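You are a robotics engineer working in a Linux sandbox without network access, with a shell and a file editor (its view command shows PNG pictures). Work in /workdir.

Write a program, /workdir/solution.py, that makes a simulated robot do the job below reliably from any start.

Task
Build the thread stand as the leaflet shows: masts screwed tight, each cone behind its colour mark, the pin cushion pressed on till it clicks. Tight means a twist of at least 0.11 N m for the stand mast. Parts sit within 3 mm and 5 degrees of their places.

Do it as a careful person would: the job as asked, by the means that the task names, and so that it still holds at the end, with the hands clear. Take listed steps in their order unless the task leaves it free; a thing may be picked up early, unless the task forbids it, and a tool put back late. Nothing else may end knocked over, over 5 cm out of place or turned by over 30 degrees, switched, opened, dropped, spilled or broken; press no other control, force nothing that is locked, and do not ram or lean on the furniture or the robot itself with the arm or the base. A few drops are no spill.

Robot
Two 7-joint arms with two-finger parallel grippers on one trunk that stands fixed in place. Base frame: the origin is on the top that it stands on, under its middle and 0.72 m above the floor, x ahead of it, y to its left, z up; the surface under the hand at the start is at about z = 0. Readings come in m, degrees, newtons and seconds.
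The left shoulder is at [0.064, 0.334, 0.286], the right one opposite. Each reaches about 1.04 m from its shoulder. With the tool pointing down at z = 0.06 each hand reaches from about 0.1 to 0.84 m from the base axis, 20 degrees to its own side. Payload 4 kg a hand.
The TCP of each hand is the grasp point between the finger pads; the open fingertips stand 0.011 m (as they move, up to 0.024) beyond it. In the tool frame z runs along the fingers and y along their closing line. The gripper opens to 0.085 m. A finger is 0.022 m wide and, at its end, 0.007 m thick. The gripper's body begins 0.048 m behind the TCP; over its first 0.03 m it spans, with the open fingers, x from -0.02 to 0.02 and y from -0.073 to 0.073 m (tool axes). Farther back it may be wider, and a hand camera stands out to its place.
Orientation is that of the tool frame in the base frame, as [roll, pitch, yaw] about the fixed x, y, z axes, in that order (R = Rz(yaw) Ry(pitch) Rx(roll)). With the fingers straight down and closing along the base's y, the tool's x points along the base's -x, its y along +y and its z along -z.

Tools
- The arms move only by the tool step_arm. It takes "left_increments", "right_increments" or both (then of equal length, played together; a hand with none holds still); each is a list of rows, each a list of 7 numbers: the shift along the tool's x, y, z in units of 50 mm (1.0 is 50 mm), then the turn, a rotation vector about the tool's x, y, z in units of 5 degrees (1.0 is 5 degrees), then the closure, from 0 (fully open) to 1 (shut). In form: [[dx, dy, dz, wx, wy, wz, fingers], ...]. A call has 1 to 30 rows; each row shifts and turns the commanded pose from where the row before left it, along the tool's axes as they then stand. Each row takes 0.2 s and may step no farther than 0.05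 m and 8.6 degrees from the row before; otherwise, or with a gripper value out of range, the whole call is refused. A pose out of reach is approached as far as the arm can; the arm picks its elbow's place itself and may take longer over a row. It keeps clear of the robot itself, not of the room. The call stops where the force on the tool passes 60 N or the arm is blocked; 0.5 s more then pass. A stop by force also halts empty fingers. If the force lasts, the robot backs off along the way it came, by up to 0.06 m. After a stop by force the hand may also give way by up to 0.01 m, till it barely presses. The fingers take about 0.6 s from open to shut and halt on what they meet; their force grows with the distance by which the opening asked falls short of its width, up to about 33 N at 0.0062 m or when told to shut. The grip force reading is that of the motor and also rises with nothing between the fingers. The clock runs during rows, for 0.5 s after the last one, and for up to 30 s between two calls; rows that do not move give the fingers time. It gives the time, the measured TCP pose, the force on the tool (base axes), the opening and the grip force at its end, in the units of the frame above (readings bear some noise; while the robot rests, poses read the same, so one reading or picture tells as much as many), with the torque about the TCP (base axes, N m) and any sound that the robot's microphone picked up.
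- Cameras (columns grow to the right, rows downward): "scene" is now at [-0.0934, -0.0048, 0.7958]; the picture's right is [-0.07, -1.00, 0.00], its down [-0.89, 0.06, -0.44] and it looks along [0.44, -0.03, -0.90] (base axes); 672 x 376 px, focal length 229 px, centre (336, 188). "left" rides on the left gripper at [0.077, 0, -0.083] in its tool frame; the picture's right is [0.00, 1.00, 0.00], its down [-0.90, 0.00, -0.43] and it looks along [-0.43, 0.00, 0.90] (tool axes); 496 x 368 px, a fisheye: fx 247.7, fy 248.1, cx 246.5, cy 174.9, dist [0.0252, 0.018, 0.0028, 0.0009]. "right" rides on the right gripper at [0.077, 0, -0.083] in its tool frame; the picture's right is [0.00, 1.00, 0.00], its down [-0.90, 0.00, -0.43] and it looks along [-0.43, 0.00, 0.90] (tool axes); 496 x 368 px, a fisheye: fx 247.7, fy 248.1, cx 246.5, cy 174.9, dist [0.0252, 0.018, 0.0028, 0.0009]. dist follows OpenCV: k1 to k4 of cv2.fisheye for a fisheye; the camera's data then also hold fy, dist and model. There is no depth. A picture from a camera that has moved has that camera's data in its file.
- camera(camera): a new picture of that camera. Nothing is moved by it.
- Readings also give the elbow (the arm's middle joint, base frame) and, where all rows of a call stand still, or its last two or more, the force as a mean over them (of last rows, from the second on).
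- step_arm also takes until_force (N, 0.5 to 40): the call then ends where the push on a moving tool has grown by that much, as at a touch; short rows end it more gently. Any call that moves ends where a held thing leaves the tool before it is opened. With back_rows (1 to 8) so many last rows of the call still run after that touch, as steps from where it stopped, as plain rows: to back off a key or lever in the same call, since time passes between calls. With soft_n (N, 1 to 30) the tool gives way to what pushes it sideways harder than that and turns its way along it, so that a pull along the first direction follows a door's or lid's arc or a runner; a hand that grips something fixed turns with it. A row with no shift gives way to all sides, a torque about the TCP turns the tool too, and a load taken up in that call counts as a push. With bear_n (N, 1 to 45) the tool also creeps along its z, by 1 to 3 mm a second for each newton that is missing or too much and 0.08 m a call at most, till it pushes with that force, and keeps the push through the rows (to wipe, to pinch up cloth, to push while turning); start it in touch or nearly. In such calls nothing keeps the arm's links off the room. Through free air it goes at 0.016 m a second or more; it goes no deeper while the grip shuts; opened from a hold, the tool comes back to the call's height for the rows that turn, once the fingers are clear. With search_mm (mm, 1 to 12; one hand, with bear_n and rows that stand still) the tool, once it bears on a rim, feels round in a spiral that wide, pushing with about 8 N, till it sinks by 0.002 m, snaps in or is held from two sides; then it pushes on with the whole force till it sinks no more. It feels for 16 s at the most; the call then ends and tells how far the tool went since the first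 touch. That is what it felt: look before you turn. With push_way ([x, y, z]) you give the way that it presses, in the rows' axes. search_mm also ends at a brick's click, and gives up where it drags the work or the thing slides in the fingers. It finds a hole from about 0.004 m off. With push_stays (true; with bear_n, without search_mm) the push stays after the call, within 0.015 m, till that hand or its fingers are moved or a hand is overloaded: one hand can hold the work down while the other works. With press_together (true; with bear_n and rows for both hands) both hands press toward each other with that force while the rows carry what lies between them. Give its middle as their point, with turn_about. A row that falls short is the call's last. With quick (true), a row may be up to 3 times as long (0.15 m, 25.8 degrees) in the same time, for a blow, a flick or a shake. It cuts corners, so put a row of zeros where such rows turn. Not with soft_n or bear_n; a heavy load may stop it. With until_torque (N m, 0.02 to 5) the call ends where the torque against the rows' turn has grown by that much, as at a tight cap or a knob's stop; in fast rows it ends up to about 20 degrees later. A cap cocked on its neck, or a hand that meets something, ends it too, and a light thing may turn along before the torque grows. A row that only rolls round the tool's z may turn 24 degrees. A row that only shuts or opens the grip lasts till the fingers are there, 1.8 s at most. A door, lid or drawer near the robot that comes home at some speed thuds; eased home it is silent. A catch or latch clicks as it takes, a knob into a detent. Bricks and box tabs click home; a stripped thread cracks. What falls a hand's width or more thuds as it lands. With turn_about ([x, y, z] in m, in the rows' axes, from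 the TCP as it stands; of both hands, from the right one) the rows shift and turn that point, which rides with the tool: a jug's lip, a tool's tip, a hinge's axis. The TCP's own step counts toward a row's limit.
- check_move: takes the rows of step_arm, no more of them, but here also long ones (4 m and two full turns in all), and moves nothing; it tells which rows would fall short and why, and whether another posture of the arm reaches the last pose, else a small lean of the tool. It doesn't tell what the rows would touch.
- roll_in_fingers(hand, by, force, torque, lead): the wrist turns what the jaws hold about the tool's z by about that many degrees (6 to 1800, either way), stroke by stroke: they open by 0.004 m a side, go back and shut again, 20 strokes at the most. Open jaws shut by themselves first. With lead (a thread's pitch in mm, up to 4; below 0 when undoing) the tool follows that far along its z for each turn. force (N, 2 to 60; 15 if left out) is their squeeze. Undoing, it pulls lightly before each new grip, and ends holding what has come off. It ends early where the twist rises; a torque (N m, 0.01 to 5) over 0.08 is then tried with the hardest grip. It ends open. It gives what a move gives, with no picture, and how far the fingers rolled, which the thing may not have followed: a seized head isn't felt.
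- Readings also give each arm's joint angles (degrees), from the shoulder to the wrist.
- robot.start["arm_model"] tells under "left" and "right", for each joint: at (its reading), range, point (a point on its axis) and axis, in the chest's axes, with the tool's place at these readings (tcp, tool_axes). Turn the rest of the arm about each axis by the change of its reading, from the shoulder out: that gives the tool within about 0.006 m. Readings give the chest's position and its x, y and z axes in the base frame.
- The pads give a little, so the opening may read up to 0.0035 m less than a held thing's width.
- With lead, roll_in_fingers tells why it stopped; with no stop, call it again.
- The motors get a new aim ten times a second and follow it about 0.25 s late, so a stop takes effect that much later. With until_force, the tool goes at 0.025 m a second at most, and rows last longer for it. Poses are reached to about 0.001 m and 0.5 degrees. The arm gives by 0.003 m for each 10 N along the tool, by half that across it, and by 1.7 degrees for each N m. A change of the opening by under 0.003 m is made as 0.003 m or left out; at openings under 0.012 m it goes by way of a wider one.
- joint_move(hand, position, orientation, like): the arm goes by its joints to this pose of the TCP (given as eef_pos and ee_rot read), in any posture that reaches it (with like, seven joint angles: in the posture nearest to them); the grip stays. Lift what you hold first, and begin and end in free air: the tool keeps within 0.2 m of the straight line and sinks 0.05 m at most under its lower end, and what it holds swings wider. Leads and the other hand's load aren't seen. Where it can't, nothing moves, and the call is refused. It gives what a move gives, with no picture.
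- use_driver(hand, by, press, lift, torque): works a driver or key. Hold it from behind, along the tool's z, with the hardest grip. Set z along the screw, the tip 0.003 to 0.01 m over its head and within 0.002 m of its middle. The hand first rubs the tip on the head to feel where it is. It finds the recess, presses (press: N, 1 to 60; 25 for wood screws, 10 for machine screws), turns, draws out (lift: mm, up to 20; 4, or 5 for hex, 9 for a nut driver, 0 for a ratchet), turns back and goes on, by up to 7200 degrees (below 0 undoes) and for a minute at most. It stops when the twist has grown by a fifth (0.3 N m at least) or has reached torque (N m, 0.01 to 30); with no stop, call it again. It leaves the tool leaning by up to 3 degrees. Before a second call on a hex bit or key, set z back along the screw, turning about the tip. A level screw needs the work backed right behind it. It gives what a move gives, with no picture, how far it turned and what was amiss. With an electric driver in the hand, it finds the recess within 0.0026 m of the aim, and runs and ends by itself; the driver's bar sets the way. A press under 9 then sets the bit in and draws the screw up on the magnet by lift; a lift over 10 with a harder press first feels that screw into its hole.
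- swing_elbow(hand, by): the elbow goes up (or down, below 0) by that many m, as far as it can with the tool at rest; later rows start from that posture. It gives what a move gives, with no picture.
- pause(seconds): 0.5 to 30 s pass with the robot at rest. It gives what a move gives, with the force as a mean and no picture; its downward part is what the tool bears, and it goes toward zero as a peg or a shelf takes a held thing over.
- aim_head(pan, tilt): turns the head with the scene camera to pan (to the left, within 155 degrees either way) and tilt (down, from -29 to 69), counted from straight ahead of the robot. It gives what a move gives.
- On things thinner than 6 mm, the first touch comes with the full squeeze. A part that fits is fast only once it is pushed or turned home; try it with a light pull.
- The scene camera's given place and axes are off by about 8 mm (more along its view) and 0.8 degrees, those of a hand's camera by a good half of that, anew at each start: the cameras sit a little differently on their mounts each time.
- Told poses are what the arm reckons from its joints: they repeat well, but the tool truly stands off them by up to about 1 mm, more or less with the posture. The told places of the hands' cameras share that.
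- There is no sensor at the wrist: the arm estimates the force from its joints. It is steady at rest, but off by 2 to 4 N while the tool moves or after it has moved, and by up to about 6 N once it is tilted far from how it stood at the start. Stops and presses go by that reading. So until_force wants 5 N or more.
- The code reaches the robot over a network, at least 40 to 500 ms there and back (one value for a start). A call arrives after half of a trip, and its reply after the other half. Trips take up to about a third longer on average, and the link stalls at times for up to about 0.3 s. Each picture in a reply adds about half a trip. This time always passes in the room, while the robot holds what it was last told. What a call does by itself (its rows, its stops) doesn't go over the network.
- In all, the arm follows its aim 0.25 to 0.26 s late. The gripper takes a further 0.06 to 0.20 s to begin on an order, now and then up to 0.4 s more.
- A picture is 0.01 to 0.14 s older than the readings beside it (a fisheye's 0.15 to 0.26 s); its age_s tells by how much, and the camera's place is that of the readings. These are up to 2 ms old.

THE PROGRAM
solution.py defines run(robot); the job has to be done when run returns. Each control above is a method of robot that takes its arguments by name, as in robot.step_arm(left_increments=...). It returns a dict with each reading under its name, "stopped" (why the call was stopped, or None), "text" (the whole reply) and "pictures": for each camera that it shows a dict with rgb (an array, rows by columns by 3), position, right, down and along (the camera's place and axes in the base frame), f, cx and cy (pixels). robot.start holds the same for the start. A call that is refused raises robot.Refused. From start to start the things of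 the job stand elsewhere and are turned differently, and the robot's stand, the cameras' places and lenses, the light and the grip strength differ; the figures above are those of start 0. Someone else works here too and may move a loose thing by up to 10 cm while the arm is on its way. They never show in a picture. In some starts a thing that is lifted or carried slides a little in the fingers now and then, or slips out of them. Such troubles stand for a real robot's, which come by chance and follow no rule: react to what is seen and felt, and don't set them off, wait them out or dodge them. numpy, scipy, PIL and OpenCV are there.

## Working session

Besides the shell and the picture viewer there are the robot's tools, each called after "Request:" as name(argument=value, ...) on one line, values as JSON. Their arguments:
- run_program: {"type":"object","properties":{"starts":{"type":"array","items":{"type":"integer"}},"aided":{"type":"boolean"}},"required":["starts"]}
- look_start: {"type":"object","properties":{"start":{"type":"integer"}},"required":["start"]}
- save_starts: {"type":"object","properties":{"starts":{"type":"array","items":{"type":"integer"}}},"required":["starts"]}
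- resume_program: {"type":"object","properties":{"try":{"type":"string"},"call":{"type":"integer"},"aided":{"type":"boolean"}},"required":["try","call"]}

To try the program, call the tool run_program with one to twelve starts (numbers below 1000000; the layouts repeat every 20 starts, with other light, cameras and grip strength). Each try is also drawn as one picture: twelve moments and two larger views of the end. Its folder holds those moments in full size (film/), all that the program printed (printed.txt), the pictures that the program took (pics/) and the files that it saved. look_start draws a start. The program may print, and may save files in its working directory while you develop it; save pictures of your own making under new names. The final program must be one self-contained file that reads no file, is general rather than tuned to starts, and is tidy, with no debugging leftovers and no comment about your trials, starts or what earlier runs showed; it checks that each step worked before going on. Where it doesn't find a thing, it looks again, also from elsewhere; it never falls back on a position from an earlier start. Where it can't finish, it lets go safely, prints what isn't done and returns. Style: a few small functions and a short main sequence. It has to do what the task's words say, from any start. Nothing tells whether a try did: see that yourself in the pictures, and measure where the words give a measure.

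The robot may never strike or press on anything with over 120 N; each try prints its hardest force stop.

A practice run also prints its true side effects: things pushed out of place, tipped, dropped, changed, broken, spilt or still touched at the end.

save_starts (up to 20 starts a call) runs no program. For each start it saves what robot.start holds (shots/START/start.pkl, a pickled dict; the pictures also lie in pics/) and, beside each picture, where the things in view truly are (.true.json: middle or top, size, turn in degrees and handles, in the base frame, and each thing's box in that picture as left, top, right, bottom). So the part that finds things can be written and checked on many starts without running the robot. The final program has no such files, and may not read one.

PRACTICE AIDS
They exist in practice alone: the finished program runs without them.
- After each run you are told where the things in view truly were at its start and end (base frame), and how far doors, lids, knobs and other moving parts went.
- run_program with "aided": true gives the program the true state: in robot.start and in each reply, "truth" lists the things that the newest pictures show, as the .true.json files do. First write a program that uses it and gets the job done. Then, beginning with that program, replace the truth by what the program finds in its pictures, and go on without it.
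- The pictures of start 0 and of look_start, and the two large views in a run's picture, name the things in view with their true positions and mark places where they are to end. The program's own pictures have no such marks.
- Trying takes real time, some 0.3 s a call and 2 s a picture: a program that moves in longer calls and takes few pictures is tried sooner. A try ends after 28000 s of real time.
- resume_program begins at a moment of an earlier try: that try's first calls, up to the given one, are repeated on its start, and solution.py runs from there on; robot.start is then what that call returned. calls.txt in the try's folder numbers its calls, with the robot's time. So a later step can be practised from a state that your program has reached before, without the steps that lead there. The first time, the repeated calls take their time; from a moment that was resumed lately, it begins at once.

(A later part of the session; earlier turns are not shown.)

View /tmp/s.png

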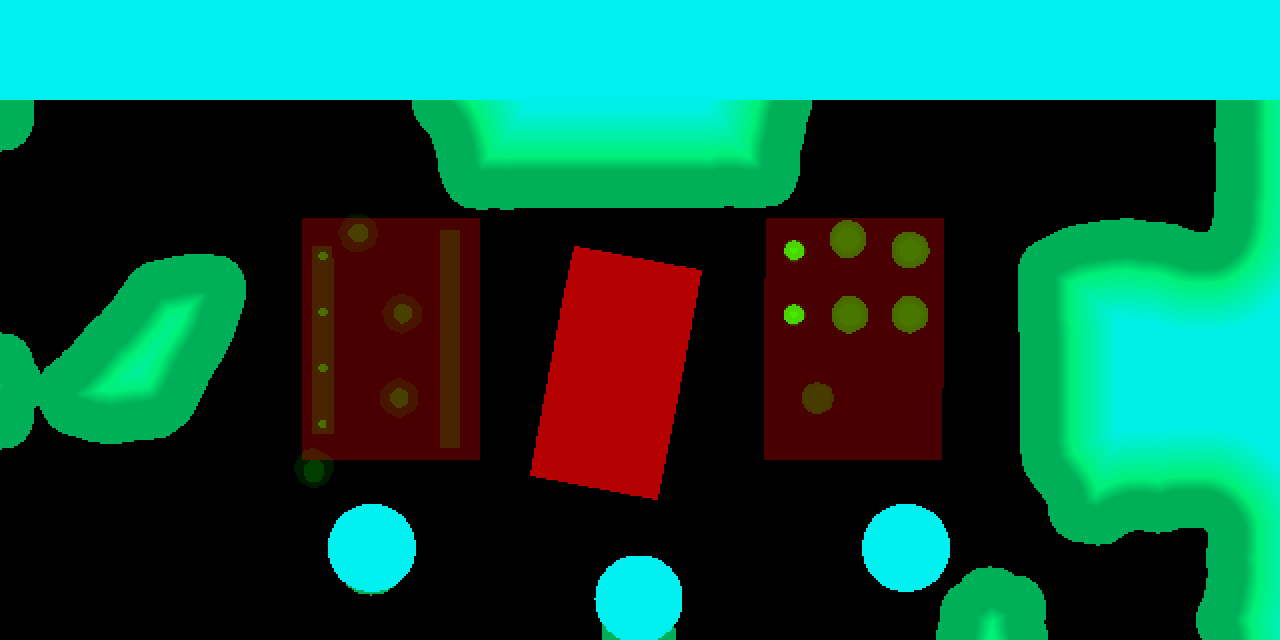

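```bash
cd /workdir; ls; wc -l src/*.py dev/*.py; cat build.sh; cat dev/logwrap.py
```

```text
build.sh
dev
pics
runs
shots
solution.py
src
start0
tab.py
    80 src/a_geometry.py
   135 src/b_shapes.py
   235 src/c_vision.py
   165 src/d_hand.py
   197 src/e_table.py
   331 src/f_job.py
    64 src/survey0.py
    17 dev/an.py
    38 dev/ba.py
    47 dev/cam.py
    17 dev/col.py
    15 dev/data.py
    19 dev/hand.py
    74 dev/lib0.py
    44 dev/logwrap.py
    26 dev/nv.py
    30 dev/prof.py
    28 dev/prof2.py
    20 dev/rs.py
    15 dev/sheet.py
    18 dev/sum.py
    18 dev/t1.py
    14 dev/t10.py
    13 dev/t11.py
    34 dev/t2.py
    18 dev/t3.py
    24 dev/t4.py
    10 dev/t5.py
    21 dev/t6.py
    26 dev/t7.py
    11 dev/t8.py
    23 dev/t9.py
    36 dev/v.py
  1863 total
#!/bin/bash
cd /workdir; cat src/[a-z]_*.py dev/logwrap.py > solution.py; python3 -c "import ast;ast.parse(open('/workdir/solution.py').read())"


# ---- development wrapper
import pickle as _pickle, time as _time
_run = run
_out = open('dev.txt', 'w')
_print = print
def dbg(*a, **k): _print(*a, file=_out, flush=True, **k)
def print(*a): _print(*a); dbg(*a)
_notes = []
def note(what, part, arm, T, base=None):
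    _notes.append(dict(what=what, name=part.name, arm=arm.name, T=T.copy(), base=None if base is None else base.copy(), seat=part.seat.copy(), tool=arm.tool.copy(), mount=arm.mount.copy(), i=len(_p.log) - 1))
class _Proxy:
    def __init__(s, robot):
        s._r, s.start, s.Refused, s.log, s.n = robot, robot.start, robot.Refused, [('start', {}, robot.start)], 0
    def __getattr__(s, name):
        def call(**k):
            t = _time.time()
            try:
                r = getattr(s._r, name)(**k)
            except s.Refused as e:
                s.log.append((name, k, str(e))); dbg('   # REFUSED', name, e); raise
            s.n += 1
            s.log.append((name, k, dict(r)))
            h = k.get('hand') or ('left' if 'left_increments' in k else 'right' if 'right_increments' in k else None)
            keys = ('clock', 'left_', 'right_', 'chest', 'head pan', 'stopped', 'left joints', 'right joints')
            extra = [l for l in r['text'].split('\n') if l and not l.startswith(keys)]
            if h and name != 'check_move':
                dbg('   #%d %s %s t=%s %s %s F%s T%s o=%s g=%s j=%s %s %s %s (%.1fs)' % (s.n, name, h, r.get('clock'), r.get(h + '_eef_pos'), r.get(h + '_ee_rot'), r.get(h + '_ft_force'), r.get(h + '_ft_torque'), r.get(h + '_opening'), r.get(h + '_gripper_force'), [round(j) for j in r.get(h + '_joint angles', [])], {a: (b if 'incr' not in a else len(b)) for a, b in k.items() if a not in ('hand', 'like')}, r['stopped'] or '', extra or '', _time.time() - t))
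            else:
                dbg('   #%d %s %s %s (%.1fs)' % (s.n, name, k.get('camera', ''), extra if name != 'camera' else '', _time.time() - t))
            return r
        return call
def run(robot):
    global _p
    p = _p = _Proxy(robot)
    try:
        _run(p)
    finally:
        for _, _, r in p.log:
            if isinstance(r, dict) and r.get('pictures'):
                r['pictures'] = {n: dict(c, rgb=cv2.imencode('.png', np.ascontiguousarray(c['rgb']))[1]) for n, c in r['pictures'].items()}
        _pickle.dump([(a, b, c if isinstance(c, str) else dict(c)) for a, b, c in p.log], open('log.pkl', 'wb'))
        _pickle.dump(_notes, open('notes.pkl', 'wb'))
```

```bash
cd /workdir; cat src/a_geometry.py src/b_shapes.py
```

```text
"""Builds the thread stand: masts, spindles, holders, thimble, pin cushion, cones, guide bar.

Lengths are in metres, angles in degrees, and poses are 4 x 4 matrices in the robot's base frame.
"""
import copy
import itertools

import cv2
import numpy as np
from scipy import ndimage
from scipy.spatial.transform import Rotation

MM = 0.001
UP = np.array([0.0, 0.0, 1.0])


class Trouble(Exception):
    """A step did not work out."""


class OutOfReach(Trouble):
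    """An arm fell short of a pose."""


# ---------------------------------------------------------------- poses

def pose(at=(0, 0, 0), turn=(0, 0, 0)):
    """The pose at a point, turned by a rotation vector."""
    T = np.eye(4)
    T[:3, :3], T[:3, 3] = Rotation.from_rotvec(turn, degrees=True).as_matrix(), at
    return T


def yawed(angle):
    return pose(turn=angle * UP)


def lifted(T, height):
    return pose(height * UP) @ T


def apply(T, points):
    return np.asarray(points) @ T[:3, :3].T + T[:3, 3]


def inverse(T):
    return np.linalg.inv(T)


def turn_of(T):
    return Rotation.from_matrix(T[:3, :3]).as_rotvec(degrees=True)


def tilt_of(axis):
    """The rotation vector that takes the vertical to this axis."""
    hinge = np.cross(UP, axis) + (1e-9, 0, 0)
    return hinge / norm(hinge) * np.degrees(np.arctan2(norm(hinge), axis[2]))


def between(a, b, share):
    """The pose that lies a share of the way from one to another."""
    return pose(a[:3, 3] + share * (b - a)[:3, 3], share * turn_of(b @ inverse(a))) @ pose(-a[:3, 3]) @ a


def norm(v):
    return np.sqrt(np.einsum("...i,...i", v, v))


def grid(*ranges):
    return np.stack(np.meshgrid(*ranges, indexing="ij"), -1).reshape(-1, len(ranges))


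def box(x, y, z, step=8 * MM):
    """Points that fill a box."""
    return grid(*[np.linspace(a, b, int(np.ceil(abs(b - a) / step)) + 1) for a, b in (x, y, z)])


def circle(radius, z, count):
    a = np.linspace(0, 2 * np.pi, count, endpoint=False)
    return np.c_[radius * np.cos(a), radius * np.sin(a), np.full(count, z)]


# ---------------------------------------------------------------- shapes of the parts

# Each material's look under even light: mean and spread of log brightness, log red/green, log blue/green.
PAINT = {
    "mat": (0, -0.22, -0.2, 0.5, 0.08, 0.06),
    "wood": (0.4, 0.1, -0.27, 0.25, 0.06, 0.1),
    "plate": (0.25, -0.06, 0, 0.4, 0.05, 0.05),
    "steel": (0.1, 0.02, -0.08, 0.6, 0.07, 0.08),
    "white": (0.58, 0, -0.05, 0.25, 0.04, 0.05),
    "black": (-0.6, 0.02, -0.12, 0.35, 0.08, 0.08),
    "teak": (0.15, 0.24, -0.26, 0.3, 0.08, 0.13),
    "gold": (-0.15, 0.19, -0.63, 0.35, 0.11, 0.25),
    "orange": (0.2, 0.3, -0.62, 0.25, 0.1, 0.17),
    "card": (0.24, 0.04, -0.19, 0.25, 0.06, 0.08),
    "blue": (-0.3, -0.02, 0.2, 0.45, 0.08, 0.14),
    "red": (-0.35, 0.57, -0.15, 0.45, 0.2, 0.09),
    "cream": (0.38, 0.03, -0.17, 0.28, 0.05, 0.07),
    "green": (-0.35, -0.14, -0.34, 0.45, 0.11, 0.08),
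}
THREADS = ("blue", "red", "cream", "green")


class Turned:
    """A solid of revolution, from its section: rows of radius and height in mm, and the paint up to the next row.

    `paint` is what it is known by from afar, and `tilts` are the ways in which it may rest other than upright.
    """

    def __init__(self, section, paint, tilts):
        corners, paints = np.array([row[:2] for row in section]) * MM, [row[2] for row in section]
        self.radius, self.height = corners.max(0)
        self.pieces = [np.vstack([circle(*a, 24), circle(*b, 24)]) for a, b in zip(corners, corners[1:])]
        self.points, self.paint = np.vstack(self.pieces), paint
        self.core = np.vstack([piece for piece, own in zip(self.pieces, paints) if own == paint] or self.pieces)
        self.rests = [[np.eye(4)]]
        for tilt in tilts:
            count = 1 + int(np.sin(np.radians(tilt)) * (20 + 500 * self.height))
            self.rests.append([yawed(360 * k / count) @ pose(turn=(0, tilt, 0)) for k in range(count)])
        self.solid = np.zeros((800, 200), np.uint8)
        cv2.fillPoly(self.solid, [np.int32(corners * 4000 + 0.5)], 1)
        self.solid = cv2.erode(self.solid, np.ones((5, 5)))
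        self.rims = np.vstack([circle(r, z, int(6 + 1500 * r)) for r, z in corners if r > 0])
        skin = [(*point, *(b - a) / norm(b - a), own) for a, b, own in zip(corners, corners[1:], paints)
                for point in np.linspace(a, b, 2 * int(norm(b - a) / (4 * MM)) + 3)[1::2]]
        self.walls = np.array([row[:4] for row in skin if row[3] > 0.3])
        painted = [row for row in skin if row[4]][::2]
        self.spots = np.vstack([circle(r, z, 12) for r, z, *_ in painted] + [np.zeros((0, 3))])
        self.normals = np.vstack([circle(dz, -dr, 12) for _, _, dr, dz, _ in painted] + [np.zeros((0, 3))])
        self.paints = np.repeat([row[4] for row in painted], 12)

    def seen(self, points, eye):
        way = (eye - points) / norm(eye - points)[:, None]
        rays = points[:, None] + way[:, None] * np.linspace(1.5 * MM, 1.1 * self.height + self.radius, 40)[:, None]
        r, z = np.int32(np.hypot(rays[..., 0], rays[..., 1]) * 4000), np.int32(rays[..., 2] * 4000)
        return ~(self.solid[z.clip(0, 799), r.clip(0, 199)] * (z > 0)).any(1)

    def features(self, eye):
        """What an eye sees of it: edge points with their directions, and surface points with their paints."""
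        r, z, dr, dz = self.walls.T
        reach = (r + dr / dz * (eye[2] - z)) / (norm(eye[:2]) + 1e-9)
        r, z, dr, dz, reach = np.tile(np.c_[self.walls, reach][abs(reach) < 0.97], (2, 1)).T
        angle = np.arctan2(eye[1], eye[0]) + np.arccos(reach) * np.repeat([1, -1], len(reach) // 2)
        edges = np.vstack([self.rims, np.c_[r * np.cos(angle), r * np.sin(angle), z]])
        ways = np.vstack([np.cross(UP, self.rims), np.c_[dr * np.cos(angle), dr * np.sin(angle), dz]])
        keep = self.seen(edges, eye)
        facing = (self.normals * (eye - self.spots)).sum(1) > 0.3 * norm(eye - self.spots)
        facing[facing] = self.seen(self.spots[facing], eye)
        return edges[keep], ways[keep], self.spots[facing], self.paints[facing]


class Slab:
    """A box with its origin under its middle, and with patches on its top: x, y, half sizes or radius, paint."""

    def __init__(self, size, paint, patches=()):
        x, y, self.height = np.array(size) * (MM / 2, MM / 2, MM)
        self.radius, self.half = np.hypot(x, y), np.array([x, y])
        self.points = box((-x, x), (-y, y), (0, self.height), 0.03)
        self.pieces, self.paint, self.core = [self.points], paint, self.points[self.points[:, 2] == self.height]
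        ways = sorted(np.arange(-90, 90, 2), key=abs)
        self.rests = [[yawed(way) for way in some] for some in (ways[:7], ways[7:])]
        self.rim, self.rim_ways = self.outline(x, y, 8 * MM)
        top = [(self.rim, self.rim_ways)]
        spots = box((-0.9 * x, 0.9 * x), (-0.7 * y, 0.7 * y), (0, 0), 0.04)
        self.paints = [paint] * len(spots)
        for u, v, half, patch in patches:
            centre = np.array([u, v, 0]) * MM
            if np.ndim(half):
                edge, way = self.outline(half[0] * MM, half[1] * MM, 3 * MM)
            else:
                edge = circle(half * MM, 0, 12)
                way = np.cross(UP, edge)
            top.append((edge + centre, way))
            if patch:
                spots = np.vstack([spots, centre + 0.7 * edge[::3]])
                self.paints += [patch] * len(edge[::3])
        self.edges, self.ways = (np.vstack(rows) for rows in zip(*top))
        self.edges, self.spots = self.edges + self.height * UP, spots + self.height * UP

    @staticmethod
    def outline(x, y, step):
        corners = np.array([(-x, -y, 0), (x, -y, 0), (x, y, 0), (-x, y, 0), (-x, -y, 0)])
        sides = [np.linspace(a, b, int(norm(b - a) / step) + 2)[1:-1] for a, b in zip(corners, corners[1:])]
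        return np.vstack(sides), np.repeat(np.diff(corners, axis=0), [len(s) for s in sides], axis=0)

    def features(self, eye):
        outward = np.cross(self.rim_ways, UP) / norm(self.rim_ways)[:, None]
        keep = (outward * (eye - self.rim)).sum(1) > 0.1 * norm(eye - self.rim)
        return (np.vstack([self.edges, self.rim[keep]]), np.vstack([self.ways, self.rim_ways[keep]]),
                self.spots, np.array(self.paints))


HOLES = (-108, -36, 36, 108)
BASE = Slab((290, 160, 20), "plate", [(x, 0, 4.4, None) for x in HOLES] + [(x, -34, (17, 5), None) for x in HOLES])
BAR = Slab((270, 22, 6), "teak", [(x, 0, 5.5, "white") for x in (-90, -30, 30, 90)]
           + [(x, 0, 3.7, None) for x in (-120, 120)])
RACK = Slab((234, 24, 14), "teak")
TRAY = Slab((300, 220, 8), "wood")
MAST = Turned([(0, 0, None), (12.5, 0, None), (12.5, 18, None), (5.6, 23.5, None), (5.6, 100, None),
               (10.8, 100, "black"), (10.8, 125.5, "black"), (3, 125.5, None), (3, 138, None), (0, 138, None)],
              "black", (90,))
SPINDLE = Turned([(0, 0, None), (3.1, 0, None), (4, 1.5, None), (4, 58.5, None), (3.1, 60, None), (0, 60, None)],
                 "steel", (90,))
SUNK_SPINDLE = Turned([(0, 13.9, None), (4.6, 14, None), (4, 14, None), (4, 58.5, None), (3.1, 60, None), (0, 60, None)],
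                      "steel", ())
HOLDER = Turned([(4.4, 0, "white"), (23, 0, "white"), (23, 5.3, "white"), (10.4, 5.3, "white"), (10.4, 30, "white"),
                 (8, 32, "white"), (4.4, 32, None), (4.4, 0, None)], "white", (17, 115))
THIMBLE = Turned([(7.5, 0, None), (8.9, 0, "gold"), (8.9, 19.5, "gold"), (0, 23, None), (0, 19, None), (7.5, 0, None)],
                 "gold", (90,))
CUSHION = Turned([(4.3, 0, "teak"), (17, 0, None), (17, 15, None), (18.5, 15, "orange"), (18.5, 19, "orange"),
                  (15, 25.7, "orange"), (0, 29, None)], "orange", (17, 90))
CONES = {thread: Turned([(11.2, 0, "card"), (13, 0, None), (22, 4, thread), (17.6, 56.5, thread), (13, 60.4, "card"),
                         (13, 66, "card"), (11.2, 66, None), (11.2, 0, None)], thread, (17, 94))
         for thread in THREADS}
```

```bash
cd /workdir; cat src/c_vision.py
```

```text
# ---------------------------------------------------------------- seeing

class View:
    """A picture with its camera; `mount` is that camera's correction: a shift and a turn in its own axes."""

    def __init__(self, picture, mount):
        self.picture, self.mount = picture, mount
        self.told = np.eye(4)
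        axes = np.transpose([picture[key] for key in ("right", "down", "along")])
        self.told[:3, :3], self.told[:3, 3] = Rotation.from_matrix(axes).as_matrix(), picture["position"]
        rgb = cv2.GaussianBlur(np.float32(picture["rgb"]), (0, 0), 0.7) + 15
        logs = np.log(rgb)
        red, green, blue = cv2.split(logs)
        self.colour = np.dstack([logs.mean(2), red - green, blue - green])
        mat = (green > red + 0.1) & (green > blue + 0.03)
        self.colour -= np.median(self.colour[mat], 0) - PAINT["mat"][:3] if mat.mean() > 0.02 else (4.8, 0, 0)
        light = 32 * cv2.GaussianBlur(rgb.mean(2), (0, 0), 8)[..., None]
        dx, dy = cv2.Scharr(rgb, -1, 1, 0) / light, cv2.Scharr(rgb, -1, 0, 1) / light
        self.tensor = np.dstack([(dx * dx - dy * dy).sum(2), 2 * (dx * dy).sum(2), (dx * dx + dy * dy).sum(2)])
        self.lines = self.tensor[..., :2] / (self.tensor[..., 2:] + np.float32(EDGE ** 2))
        floor = np.maximum(likeness(self.colour, ["mat"]), likeness(self.colour, ["wood"]))
        self.striking = (1 - floor) * (2 * cv2.GaussianBlur(norm(self.lines), (0, 0), 4)).clip(0, 1)
        self.open = np.pad(np.ones_like(red[3:-3, 3:-3]), 3)

    def behind(self, pieces):
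        """The same view without what these convex clouds of points hide."""
        view, mask = copy.copy(self), np.ones_like(self.open)
        for points in pieces:
            cv2.fillConvexPoly(mask, cv2.convexHull(np.int32(self.project(points))), 0)
        view.open = self.open * cv2.erode(mask, np.ones((7, 7)))
        return view

    @property
    def pose(self):
        return self.told @ pose(self.mount[:3], self.mount[3:])

    @property
    def eye(self):
        return self.pose[:3, 3]

    def project(self, points):
        c, camera = self.picture, self.pose
        v = (points - camera[:3, 3]) @ camera[:3, :3]
        if "dist" in c:
            r = norm(v[..., :2]) + 1e-9
            angle = np.arctan2(r, v[..., 2])
            scale = angle * np.polyval([*c["dist"][::-1], 1], angle ** 2) / r
        else:
            scale = 1 / np.maximum(v[..., 2], 1e-3)
        return v[..., :2] * scale[..., None] * (c["f"], c.get("fy", c["f"])) + (c["cx"], c["cy"])

    def shifts(self, points):
        """Pixels of points, and how they shift with each metre along x, y and z."""
        uv = self.project(points)
        return uv, (self.project(points[:, None] + 1e-4 * np.eye(3)) - uv[:, None]) / 1e-4


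EDGE = 0.04


def sample(image, uv, how=cv2.INTER_LINEAR):
    return cv2.remap(image, np.float32(uv), None, how)


def likeness(colours, paints):
    look = np.float32([PAINT[paint] for paint in paints])
    return np.exp(-0.125 * (((colours - look[:, :3]) / look[:, 3:]) ** 2).sum(-1))


def sight(view, shape, T):
    """Edge points of a shape at a pose, with their pixels, shifts and normals, and its painted spots."""
    edges, ways, spots, paints = shape.features(apply(inverse(T), view.eye))
    edges = apply(T, edges)
    uv, shift = view.shifts(edges)
    normal = np.einsum("ni,nij->nj", ways @ T[:3, :3].T, shift)[:, ::-1] * (1, -1)
    return edges, uv, shift, normal / (norm(normal)[:, None] + 1e-9), apply(T, spots), paints


def doubled(normal):
    return np.float32(np.c_[normal[:, 0] ** 2 - normal[:, 1] ** 2, 2 * normal.prod(1)])


def agreement(shape, T, views, moves=np.zeros((1, 3)), by_paint=True):
    """How well the pictures bear out a shape at a pose, from 0 to 1, for each of some small moves of it."""
    sums = np.zeros((4, len(moves)))
    for view in views:
        _, uv, shift, normal, spots, paints = sight(view, shape, T)
        uv = uv + np.tensordot(moves, shift, (1, 1))
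        seen = sample(view.open, uv) / len(normal)
        sums[:2] += (seen * (sample(view.lines, uv) * doubled(normal)).sum(-1)).sum(1), seen.sum(1)
        if by_paint and len(spots):
            uv, shift = view.shifts(spots)
            uv = uv + np.tensordot(moves, shift, (1, 1))
            seen = sample(view.open, uv) / len(spots)
            sums[2:] += (seen * likeness(sample(view.colour, uv), paints)).sum(1), seen.sum(1)
    return sums[0].clip(0) / (sums[1] + 0.15) * (sums[2] + 0.02) / (sums[3] + 0.02)


def edge_offsets(view, uv, normal, reach):
    """How far along each normal the picture's edge lies, in pixels, and how clear it is."""
    steps = np.arange(-2 * reach, 2 * reach + 0.6, 0.5)
    line = uv[:, None] + normal[:, None] * steps[:, None]
    tensor = sample(view.tensor, line, cv2.INTER_CUBIC)
    across = (tensor[..., :2] * doubled(normal)[:, None]).sum(-1)
    slope = np.sqrt((tensor[..., 2] + across).clip(1e-9))
    before, here, after = slope[:, :-2], slope[:, 1:-1], slope[:, 2:]
    clear = (across / (tensor[..., 2].clip(0) + EDGE ** 2)).clip(0) * sample(view.open, line)
    clear = clear[:, 1:-1] * (here > before) * (here >= after)
    offset = steps[1:-1] + 0.25 * (after - before) / np.maximum(2 * here - before - after, 1e-9)
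    pick = np.arange(len(uv)), (clear * np.sqrt(here) / (1 + (offset / reach) ** 2)).argmax(1)
    return offset[pick].clip(-2 * reach, 2 * reach), clear[pick] ** 2


def fit(shape, T, views, slack, frame=np.eye(4), mount_slack=None, reaches=(4, 4, 3, 2, 2, 1.5, 1, 1)):
    """Moves a shape till its edges lie on the pictures' edges; `slack` tells how free its six ways in `frame` are.

    With `mount_slack` the mount of the views' camera is fitted along with it.
    """
    prior = 1 / np.r_[slack, np.zeros(6) if mount_slack is None else mount_slack].clip(1e-9) ** 2
    moved = np.r_[np.zeros(6), np.zeros(6) if mount_slack is None else views[0].mount]
    axes = frame[:3, :3]
    for reach in reaches:
        matrix, vector = np.diag(prior), -prior * moved
        middle = apply(T, shape.height / 2 * UP)
        for view in views:
            points, uv, shift, normal, _, _ = sight(view, shape, T)
            offset, clear = edge_offsets(view, uv, normal, reach)
            pull = np.einsum("nij,nj->ni", shift, normal)
            rows = np.hstack([pull @ axes, np.radians(np.cross(points - middle, pull)) @ axes,
                              -pull @ view.pose[:3, :3], -np.radians(np.cross(points - view.eye, pull)) @ view.pose[:3, :3]])
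            weighed = rows.T * clear / (1 + (1.5 * offset / reach) ** 2) ** 2
            matrix, vector = matrix + weighed @ rows, vector + weighed @ offset
        step = np.linalg.solve(matrix, vector)
        moved += step
        T = pose(middle + axes @ step[:3], axes @ step[3:6]) @ pose(-middle) @ T
        if mount_slack is not None:
            views[0].mount[:] = moved[6:]
    return T


# ---------------------------------------------------------------- finding things on the table

CELL = 2.5 * MM
CELLS = np.stack(np.meshgrid(np.arange(-0.05, 0.75, CELL), np.arange(-0.8, 0.8, CELL), 0, indexing="ij"), -1)[:, :, 0]


def cells_of(points):
    index = np.int32((points[..., :2] - CELLS[0, 0, :2]) / CELL + 0.5).clip(0, np.subtract(CELLS.shape[:2], 1))
    return index[..., 0], index[..., 1]


def relief(things):
    """The height of some shapes at their poses over each cell of the table."""
    heights = np.zeros(CELLS.shape[:2], np.float32)
    for piece in sorted((apply(T, piece) for shape, T in things for piece in shape.pieces), key=lambda p: p[:, 2].max()):
        cv2.fillConvexPoly(heights, cv2.convexHull(np.column_stack(cells_of(piece)[::-1])), piece[:, 2].max())
    return heights


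def disc(radius):
    return cv2.getStructuringElement(cv2.MORPH_ELLIPSE, (2 * round(radius / CELL) + 1,) * 2)


def shown(views, paint, points):
    """How much a map of points looks like a paint in the views that see them."""
    votes, count = 0, 0.5
    for view in views:
        uv = view.project(points)
        seen = sample(view.open, uv)
        weight = 1 if paint in ("mat", "wood", "plate") else sample(view.striking, uv)
        votes, count = votes + seen * weight * likeness(sample(view.colour, uv), [paint]), count + seen
    return cv2.GaussianBlur(votes / count, (0, 0), 2)


def search(shape, rests, views, floor, zone):
    """The best poses of a shape that rests in one of some ways on the floor map, within a zone; the best first."""
    rests = [pose(-apply(rest, shape.core).mean(0) * (1, 1, 0) - apply(rest, shape.points)[:, 2].min() * UP) @ rest
             for rest in rests]
    places = CELLS + floor[..., None] * UP
    votes = shown(views, shape.paint, places + apply(rests[0], shape.core).mean(0))
    moves, found = CELL * grid(range(-6, 7), range(-6, 7), [0]), []
    for rest in rests:
        outline = np.int32(np.round(apply(rest, shape.core)[:, 1::-1] / CELL))
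        kernel = np.zeros((2 * abs(outline).max() + 1,) * 2, np.float32)
        cv2.fillConvexPoly(kernel, cv2.convexHull(outline + len(kernel) // 2), 1)
        covered = zone * cv2.filter2D(votes, -1, kernel / kernel.sum())
        peaks = (covered == cv2.dilate(covered, np.ones((9, 9)))) & (covered > 0.2 * covered.max() + 0.01)
        for place in places[peaks][np.argsort(-covered[peaks])[:6 + 24 // len(rests)]]:
            scores = agreement(shape, pose(place) @ rest, views, moves) * zone[cells_of(place + moves)]
            found.append((scores.max(), pose(place + moves[scores.argmax()]) @ rest))
    return sorted(found, key=lambda entry: -entry[0])


def refine(shape, T, views):
    """The exact pose of a shape that rests about there."""
    if isinstance(shape, Slab):
        return fit(shape, T, views, (0.005, 0.005, 0.0003, 0, 0, 2))
    if T[2, 2] < 0.999:
        T = fit(shape, T, views, (0.005, 0.005, 0.002, 5, 5, 5))
        if T[2, 2] < 0.99:
            return T
    return fit(shape, pose(T[:3, 3]), views, (0.005, 0.005, 0.0005, 0, 0, 0))


def find(shape, views, floor, zone, enough=0.3):
    """The score and the pose of a shape in a zone; the rarer ways to rest are tried where the common ones fit badly."""
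    best = 0, None
    for rests in shape.rests:
        if best[0] < enough or len(rests) < 20:
            for _, T in search(shape, rests, views, floor, zone)[:3]:
                T = refine(shape, T, views)
                score = agreement(shape, T, views)[0] * (1 if T[2, 2] > 0.999 else 0.93)
                best = max(best, (score, T), key=lambda entry: entry[0])
    return best


def calibrate(views, guess):
    """Fits a hand camera's mount together with the base that its views show; gives the base's pose."""
    tries, mount = [], views[0].mount
    for shift, turn in itertools.product(circle(0.01, 0, 3), (0, 180)):
        mount[:] = 0
        T = fit(BASE, pose(shift) @ guess @ yawed(turn), views, (0.03, 0.03, 0, 0, 0, 3),
                mount_slack=(0.005, 0.005, 0.01, 0.5, 0.5, 0.5), reaches=np.geomspace(16, 1, 25))
        tries.append((agreement(BASE, T, views)[0], T, mount.copy()))
    score, T, mount[:] = max(tries, key=lambda entry: entry[0])
    return score, T


def clutter(views, floor):
    """Heights to allow for wherever the pictures show neither the bare mat nor the floor's trays."""
    bare = (shown(views, "mat", CELLS) > 0.45) | (floor > 0)
    taken = cv2.morphologyEx(np.uint8(~bare), cv2.MORPH_OPEN, disc(0.04))
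    return np.float32(taken * (2.3 * CELL * ndimage.distance_transform_edt(taken)).clip(0.11, 0.29))
```

```bash
cd /workdir; cat src/d_hand.py
```

```text
# ---------------------------------------------------------------- the arms

STROKE = 0.085
UPPER_ARM, FOREARM, WRIST = 0.4208, 0.3143, 0.3095
DOWN = np.diag([-1.0, 1, -1, 1])
HAND_BODY = np.vstack([box((-0.055, -0.03), (-0.02, 0.02), (-0.125, -0.085)),
                       box((0.03, 0.102), (-0.022, 0.022), (-0.117, -0.072)),
                       box((0.04, 0.085), (-0.045, 0.045), (-0.175, -0.135))]
                      + [circle(0.04 if z > -0.13 else 0.046, z, 32) for z in np.arange(-0.36, -0.09, 0.013)])


def fingertip(opening):
    """How far the fingertips stand beyond the TCP."""
    return np.sqrt(0.0571 ** 2 - (opening / 2 - 0.005) ** 2) - 0.0321


def fingers(opening):
    """The fingers and the palm as convex clouds of points in the tool's frame."""
    y, z = opening / 2, fingertip(opening)
    pad = np.vstack([box((-0.011, 0.011), (y, y + 0.008), (z - 0.0375, z), 4 * MM),
                     box((-0.011, 0.011), (y + 0.015,) * 2, (z - 0.0375, z - 0.02))])
    knuckle = box((-0.018, 0.018), (y + 0.003, y + 0.032), (z - 0.06, z - 0.041))
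    link = box((-0.018, 0.018), (0.012, 0.066 + 0.25 * y), (-0.095, -0.05))
    palm = box((-0.02, 0.03), (-0.03, 0.03), (-0.1, -0.06))
    return [piece * (1, side, 1) for piece in (pad, knuckle, link) for side in (1, -1)] + [palm]


def hand(opening):
    return np.vstack(fingers(opening) + [HAND_BODY])


def line(start, goal, step):
    """Poses on the straight way to a goal, in even steps."""
    count = int(max(norm((goal - start)[:3, 3]) / step, norm(turn_of(goal @ inverse(start))) / 8)) + 1
    return [between(start, goal, (k + 1) / count) for k in range(count)]


def sunk(points, heights):
    """How deep the deepest of some points lies under a map of heights."""
    return (heights[cells_of(points)] - points[:, 2]).max()


class Arm:
    """One arm with its gripper, its camera and its last readings."""

    def __init__(self, robot, name):
        self.robot, self.name, self.side = robot, name, 1 if name == "left" else -1
        self.shoulder = np.add(robot.start["chest position"], (0.064, 0.334 * self.side, 0))
        self.rest = pose((0.33, 0.46 * self.side, 0.33), 135 * self.side * UP) @ DOWN
        self.mount, self.closure, self.heard = np.zeros(6), 0.0, ""
        self.held, self.hold, self.parked = None, None, False
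        self.read(robot.start)
        self.aim = self.tool

    def read(self, reply):
        self.reply, self.tool = reply, pose(reply[f"{self.name}_eef_pos"])
        self.tool[:3, :3] = Rotation.from_euler("xyz", reply[f"{self.name}_ee_rot"], degrees=True).as_matrix()
        self.opening, self.twist = reply[f"{self.name}_opening"], reply[f"{self.name}_ft_torque"][2]
        self.force, self.wound = np.array(reply[f"{self.name}_ft_force"]), abs(reply[f"{self.name}_joint angles"][2])
        self.heard += str(reply.get("heard", ""))

    def view(self):
        picture = self.robot.camera(camera=self.name)["pictures"][self.name]
        return View(picture, self.mount).behind([apply(self.tool, piece) for piece in fingers(self.opening)])

    def split(self, T):
        """A tool pose as the wrist's place from the shoulder, the tool's tilt, and its yaw within the wrist's range."""
        wrist, tilt = T[:3, 3] - WRIST * T[:3, 2] - self.shoulder, tilt_of(-T[:3, 2])
        bearing = np.degrees(np.arctan2(wrist[1], wrist[0]))
        return np.r_[wrist, tilt, (turn_of(pose(turn=-tilt) @ T @ DOWN)[2] - bearing) % 360 + bearing]

    def join(self, state):
        return pose(self.shoulder + state[:3], state[3:6]) @ yawed(state[6]) @ DOWN @ pose(WRIST * UP)

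    def posture(self, T):
        """The joint angles for a tool pose with the elbow up, the elbow's place, and the span from shoulder to wrist."""
        wrist = T[:3, 3] - WRIST * T[:3, 2] - self.shoulder
        span, bearing = norm(wrist), np.arctan2(wrist[1], wrist[0])
        rise = np.arccos(np.clip((UPPER_ARM ** 2 + span ** 2 - FOREARM ** 2) / (2 * UPPER_ARM * span), -1, 1))
        bend = np.arccos(np.clip((span ** 2 - UPPER_ARM ** 2 - FOREARM ** 2) / (2 * UPPER_ARM * FOREARM), -1, 1))
        dip = np.arccos(wrist[2] / span) - rise
        upper, fore = Rotation.from_euler("ZY", [(bearing, dip), (bearing, dip + bend)]).as_matrix()
        M = fore.T @ T[:3, :3]
        angles = [-self.side * bearing, dip, 0, bend, self.side * np.arctan2(M[1, 2], M[0, 2]),
                  np.arccos(M[2, 2]), self.side * np.arctan2(-M[2, 1], M[2, 0])]
        return np.degrees(angles), self.shoulder + UPPER_ARM * upper[:, 2], span

    def strain(self, T):
        """How near a tool pose takes the arm to its limits: little at ease, infinite beyond them."""
        angles, _, span = self.posture(T)
        winding = self.split(T)[6] + self.side * angles[0]
        room = np.array([(span - 0.255) / 0.02, (0.72 - span) / 0.03, (100 - abs(angles[0])) / 15,
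                         (90 - abs(angles[4])) / 20, (48 - abs(angles[5] - 64)) / 8,
                         (150 - abs(angles[6])) / 20, (150 - abs(winding - 180)) / 10])
        return 1.5 * np.exp(-room).sum() if room.min() > 0 else np.inf

    def follow(self, poses, **limits):
        """Takes the tool through these poses; tells whether it was stopped on the way."""
        steps = [inverse(a) @ b for a, b in zip([self.aim] + poses, poses)]
        rows = [np.r_[step[:3, 3] / 0.05, turn_of(step) / 5, self.closure].tolist() for step in steps]
        for first in range(0, len(rows), 30):
            self.read(self.robot.step_arm(**{f"{self.name}_increments": rows[first:first + 30]}, **limits))
            self.aim = self.tool
            if "out of reach" in self.reply["text"]:
                raise OutOfReach(f"the {self.name} arm cannot reach where it should go")
            if self.reply["stopped"]:
                return True
        if norm((self.tool - poses[-1])[:3, 3]) < 3 * MM:
            self.aim = between(poses[-1], self.tool, 0.3)
        return False

    def move(self, goal, step=0.012):
        """A straight move through free air."""
        self.glide(line(self.aim, goal, step))

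    def glide(self, poses):
        if self.follow(poses + poses[-1:] * 2):
            raise Trouble(f"the {self.name} arm was stopped: {self.reply['stopped']}")

    def feel(self, goal, step, force):
        """A straight move that ends at a touch; tells whether there was one."""
        return self.follow(line(self.aim, goal, step), until_force=force)

    def grope(self, width):
        """Feels round for a hole under what the hand presses down."""
        self.follow([self.aim] * 2, bear_n=8, search_mm=width / MM, push_way=(-self.aim[2, :3]).tolist())
        self.aim = self.tool

    def grip(self, opening):
        self.closure = float(np.clip(1 - opening / STROKE, 0, 1))
        self.follow([self.aim])

    def jump(self, T):
        """Goes by the joints to a pose in free air, and ends with the elbow up."""
        self.read(self.robot.joint_move(hand=self.name, position=T[:3, 3].tolist(), like=self.posture(T)[0].tolist(),
                                        orientation=Rotation.from_matrix(T[:3, :3]).as_euler("xyz", True).tolist()))
        self.aim = self.tool

    def route(self, stops):
        """Poses through these states of `split`; the wrist swings round the shoulder where it would cut too near."""
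        poses = [self.join(stops[0])]
        for a, b in zip(stops, stops[1:]):
            for state in np.linspace(a, b, int(max(norm((b - a)[:3]) / 0.035, norm((b - a)[3:]) / 7)) + 2)[1:]:
                state[:2] *= max(1, min(norm(a[:2]), norm(b[:2]), 0.3) / norm(state[:2]))
                poses.append(self.join(state))
        return poses

    def travel(self, goal, heights):
        """Goes up, across and down to a goal, with the hand and what it holds over a map of heights."""
        cloud = np.vstack([hand(self.opening)] + ([apply(self.hold, self.held.shape.points)] if self.held else []))
        start, end = self.split(self.aim), self.split(goal)
        hub = np.r_[0.3, -0.2 * self.side, start[2], 0, 0, 0]
        for stops in ([start, end], [start, np.r_[hub, start[6]], np.r_[hub, end[6]], end]):
            poses = self.route(stops)
            level = max(T[2, 3] + max(0, sunk(apply(T, cloud), heights) + 0.015) for T in poses)
            if level < 0.5:
                break
        else:
            raise Trouble(f"the {self.name} hand has no free way")
        corners = [lifted(T, level - T[2, 3]) for T in poses]
        across = [T for a, b in zip([self.aim] + corners, corners) for T in line(a, b, 0.04)]
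        self.parked = False
        self.glide(across + line(corners[-1], goal, 0.015))
```

```bash
cd /workdir; cat src/e_table.py
```

```text
# ---------------------------------------------------------------- the parts and the table

class Part:
    """A part of the stand: its seat on the base, how deep it goes on, and how wide and how low it is gripped (in mm)."""

    def __init__(self, name, shape, seat, depth, width, low):
        self.name, self.shape, self.seat = name, shape, pose(np.array(seat) * MM)
        self.depth, self.width, self.low = depth * MM, width * MM, low * MM
        self.gape = self.width + 18 * MM
        self.spins = range(0, 360, 180 if shape is BAR else 10)
        self.T, self.racked, self.placed, self.done = None, False, False, False

    @property
    def looks(self):
        """The shape that shows of it."""
        return SUNK_SPINDLE if self.shape is SPINDLE and (self.racked or self.placed) else self.shape

    def grasp(self, lean):
        """The tool's pose on the part, leaning about the line along which the fingers close."""
        sin, cos = abs(np.sin(np.radians(lean))), np.cos(np.radians(lean))
        middle = self.low + 0.011 * sin + 0.008 * abs(cos)
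        return pose(middle * UP, (0, lean, 0)) @ DOWN @ pose((0.008 - fingertip(self.width)) * UP)

    def spun(self, T, like):
        """One of its poses, turned about its axis to come nearest to another."""
        M = T[:3, :3].T @ like[:3, :3]
        spin = np.degrees(np.arctan2(M[1, 0] - M[0, 1], M[0, 0] + M[1, 1]))
        return T @ yawed(180 * round(spin / 180) if self.shape is BAR else spin)


def parts_list(marks):
    """The parts in the leaflet's order, given the colours of the marks."""
    return ([Part("mast", MAST, (x, 60, 24), 7, 22, 92) for x in (-120, 120)]
            + [Part("spindle", SPINDLE, (x, 0, 6), 14, 8, 33) for x in HOLES]
            + [Part("cone holder", HOLDER, (x, 0, 20), 46, 21, 9) for x in HOLES]
            + [Part("thimble", THIMBLE, (72, -58, 20), 16, 18, 5), Part("pin cushion", CUSHION, (-72, -58, 20), 10, 37, 6)]
            + [Part(f"{mark} cone", CONES[mark], (x, 0, 25), 41, 38.5, 31) for x, mark in zip(HOLES, marks)]
            + [Part("guide bar", BAR, (0, 60, 146), 12, 22, -4)])


def read_marks(views, base):
    """The threads' colours in the order of the marks on the base."""
    hues = []
    for x in HOLES:
        spots = apply(base, box((x - 12, x + 12), (-36, -32), (20, 20), 4) * MM)
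        pixels = [(view, view.project(spots)[None]) for view in views]
        hues.append(np.median(np.vstack([sample(view.colour, uv)[sample(view.open, uv) > 0.9] for view, uv in pixels]), 0))
    return min(itertools.permutations(THREADS),
               key=lambda order: sum(norm(hue[1:] - PAINT[thread][1:3]) ** 2 for hue, thread in zip(hues, order)))


def level(T):
    """The nearest pose that stands flat on the table."""
    return pose((*T[:2, 3], 0), np.degrees(np.arctan2(T[1, 0], T[0, 0])) * UP)


class Table:
    """What stands where."""

    def __init__(self, arms):
        self.base, self.parts, self.trays, self.racks = np.eye(4), [], [], []
        self.clutter = np.float32(CELLS[..., 0] > 0.625)
        for foot in [arm.shoulder for arm in arms] + [np.zeros(3)]:
            self.clutter[norm(CELLS[..., :2] - foot[:2]) < 0.055] = 1

    def where(self, part):
        return self.base @ part.seat if part.placed else part.T

    def things(self, but=None):
        """Shapes and poses of the things about, without one part and what that is seated on."""
        others = [part for part in self.parts if part is not but and self.where(part) is not None]
        return self.racks + [(part.shape, self.where(part)) for part in others
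                             if not (but and part.placed and norm((part.seat - but.seat)[:2, 3]) < MM)]

    def floor(self):
        return relief(self.trays + [(BASE, self.base)])

    def heights(self, but=None):
        return np.maximum(relief(self.things(but)), self.clutter)

    def airspace(self):
        return cv2.dilate(np.maximum(self.heights(), self.floor()), disc(0.015))

    def unhidden(self, view, point=None, but=None):
        """A view without what other things hide, of those in front of a point."""
        far = np.inf if point is None else norm(point - view.eye)
        pieces = [apply(T, piece) for shape, T in self.things(but) for piece in shape.pieces]
        return view.behind([piece for piece in pieces if norm(piece.mean(0) - view.eye) < far])

    def facing(self, views, part, T):
        """These views without what hides a part at a pose."""
        return [self.unhidden(view, apply(T, part.shape.core.mean(0)), but=part) for view in views]

    def furnish(self, scene, close, wide):
        """Takes in what stays as it is: trays, rack, clutter, and the marks that tell which parts are wanted."""
        flat = np.zeros_like(self.clutter)
        self.trays = [(TRAY, level(find(TRAY, views, flat, side * CELLS[..., 1] > 0.05, 0.2)[1]))
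                      for side, views in zip((1, -1), wide)]
        self.clutter = np.maximum(self.clutter, clutter([scene] + sum(close + wide, []), self.floor()))
        self.parts = parts_list(read_marks(sum(close, []), self.base))
        self.seek(self.parts[-1], wide)
        self.racks = [(RACK, find(RACK, wide[0], self.floor(), self.heights() == 0)[1])]
        for part, x in zip(self.parts[2:6], (-0.105, -0.035, 0.035, 0.105)):
            part.racked, part.T = True, refine(SUNK_SPINDLE, pose(apply(self.racks[0][1], (x, 0, 0))), wide[0])

    def seek(self, part, sights):
        """Looks for a loose part in the views of one hand, then in those of the other."""
        floor, zone = self.floor(), cv2.dilate(self.heights(), disc(0.005)) == 0
        if part.shape is BAR:
            floor = floor + 0.008 * (relief(self.trays[:1]) > 0)
        best = 0.25, None
        for views in sights[::1 if part.shape in (BAR, HOLDER, SPINDLE) else -1]:
            if best[0] < 0.33:
                best = max(best, find(part.shape, views, floor, zone), key=lambda entry: entry[0])
        part.T, part.racked = best[1], False
        dbg('found', part.name, round(best[0], 2), *([] if part.T is None else [part.T[:3, 3].round(4), tilt_of(part.T[:3, 2]).round()]))

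    def covered(self, part):
        return part.placed and any(other.placed and norm((other.seat - part.seat)[:2, 3]) < MM
                                   for other in self.parts[self.parts.index(part) + 1:])

    def update(self, sights):
        """Checks that each part is where it is thought to be, and looks for those that are not."""
        for part in self.parts:
            T = self.where(part)
            if T is not None and not self.covered(part):
                moves = grid(*[(-1.5 * MM, 0, 1.5 * MM)] * 2, [0])
                score = max(agreement(part.looks, T, self.facing(views, part, T), moves, False).max() for views in sights)
                dbg('   still', part.name, part.placed, round(score, 2))
                if score < 0.2:
                    part.T, part.placed, part.done = None, False, False
        for part in sorted(self.parts, key=lambda part: -part.shape.radius):
            if self.where(part) is None:
                self.seek(part, sights)

    def spots(self):
        """Free places to put something down: in the middle and to either side."""
        floor = self.floor()
        flat = (self.heights() == 0) & (cv2.dilate(floor, disc(CELL)) == floor) & (floor < BASE.height / 2)
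        room = (CELL * ndimage.distance_transform_edt(flat)).clip(0, 0.06)
        best = [np.argmax(room - 0.1 * norm(CELLS - (0.3, y, 0))) for y in (0, -0.2, 0.2)]
        return [CELLS.reshape(-1, 3)[k] + floor.flat[k] * UP for k in best]


MARGINS = ((0.0025, np.inf), (0.005, 6), (0.01, 3), (0.015, 1), (0.025, 0.4))


class Judge:
    """Rates tool poses for handling a part, by the arm's ease and the hand's room."""

    def __init__(self, table, part):
        heights, self.part = table.heights(but=part), part
        self.cloud, self.tips = hand(part.gape), np.vstack(fingers(part.width)[:2])
        self.floor = cv2.dilate(table.floor(), disc(CELL)) + MM
        self.maps = [(cv2.dilate(np.where(heights > 0, heights + margin, -1), disc(margin)), cost) for margin, cost in MARGINS]
        self.maps.append((self.floor, np.inf))

    def cost(self, arm, T):
        cost = max(arm.strain(T), arm.strain(lifted(T, 0.12)))
        if cost < np.inf:
            points = apply(T, self.cloud)
            cells = cells_of(points)
            cost += sum(fine for heights, fine in self.maps if (heights[cells] > points[:, 2]).any())
        return cost

    def best(self, arm, T, grasp):
        """The cost of a grasp on the part at this pose for its best spin, and the part's pose with that spin."""
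        poses = [T @ yawed(spin) for spin in self.part.spins]
        costs = np.array([self.cost(arm, T @ grasp) for T in poses])
        costs += 0.2 * (np.roll(costs, 1).clip(0, 6) + np.roll(costs, -1).clip(0, 6)) * (len(costs) > 2)
        return costs.min(), poses[costs.argmin()]

    def taking(self, arm, T, lean):
        """The cost, the part's pose and the grasp for taking it; a part that lies is taken across and clear of the floor."""
        grasp = self.part.grasp(lean)
        if abs(T[2, 2]) > 0.7:
            return *self.best(arm, T, grasp), grasp
        T = max((T @ yawed(spin) for spin in range(360)), key=lambda T: -(T @ grasp)[2, 2])
        rise = np.clip(sunk(apply(T @ grasp, self.tips), self.floor), 0, 0.0115)
        grasp = inverse(T) @ lifted(T @ grasp, rise)
        return self.cost(arm, T @ grasp), T, grasp

    def plan(self, arms, goals):
        """The arm, the part's pose and the grasp that serve best both where it lies and at one of some goals; or None."""
        best, ease = None, 40
        for lean, arm in itertools.product(sorted(range(-140, 141, 10), key=abs), arms):
            cost = (min(abs(lean), 60) / 18) ** 2 + 2 * (arm.side * self.part.T[1, 3] < 0)
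            if cost < ease:
                taking, T, grasp = self.taking(arm, self.part.T, lean)
                for goal in goals * int(cost + taking < ease):
                    setting = self.best(arm, goal, grasp)[0]
                    if cost + taking + setting < ease:
                        dbg('      option', arm.name, lean, round(taking, 2), round(setting, 2))
                        best, ease = (arm, T, grasp, goal), cost + taking + setting
        return best
```

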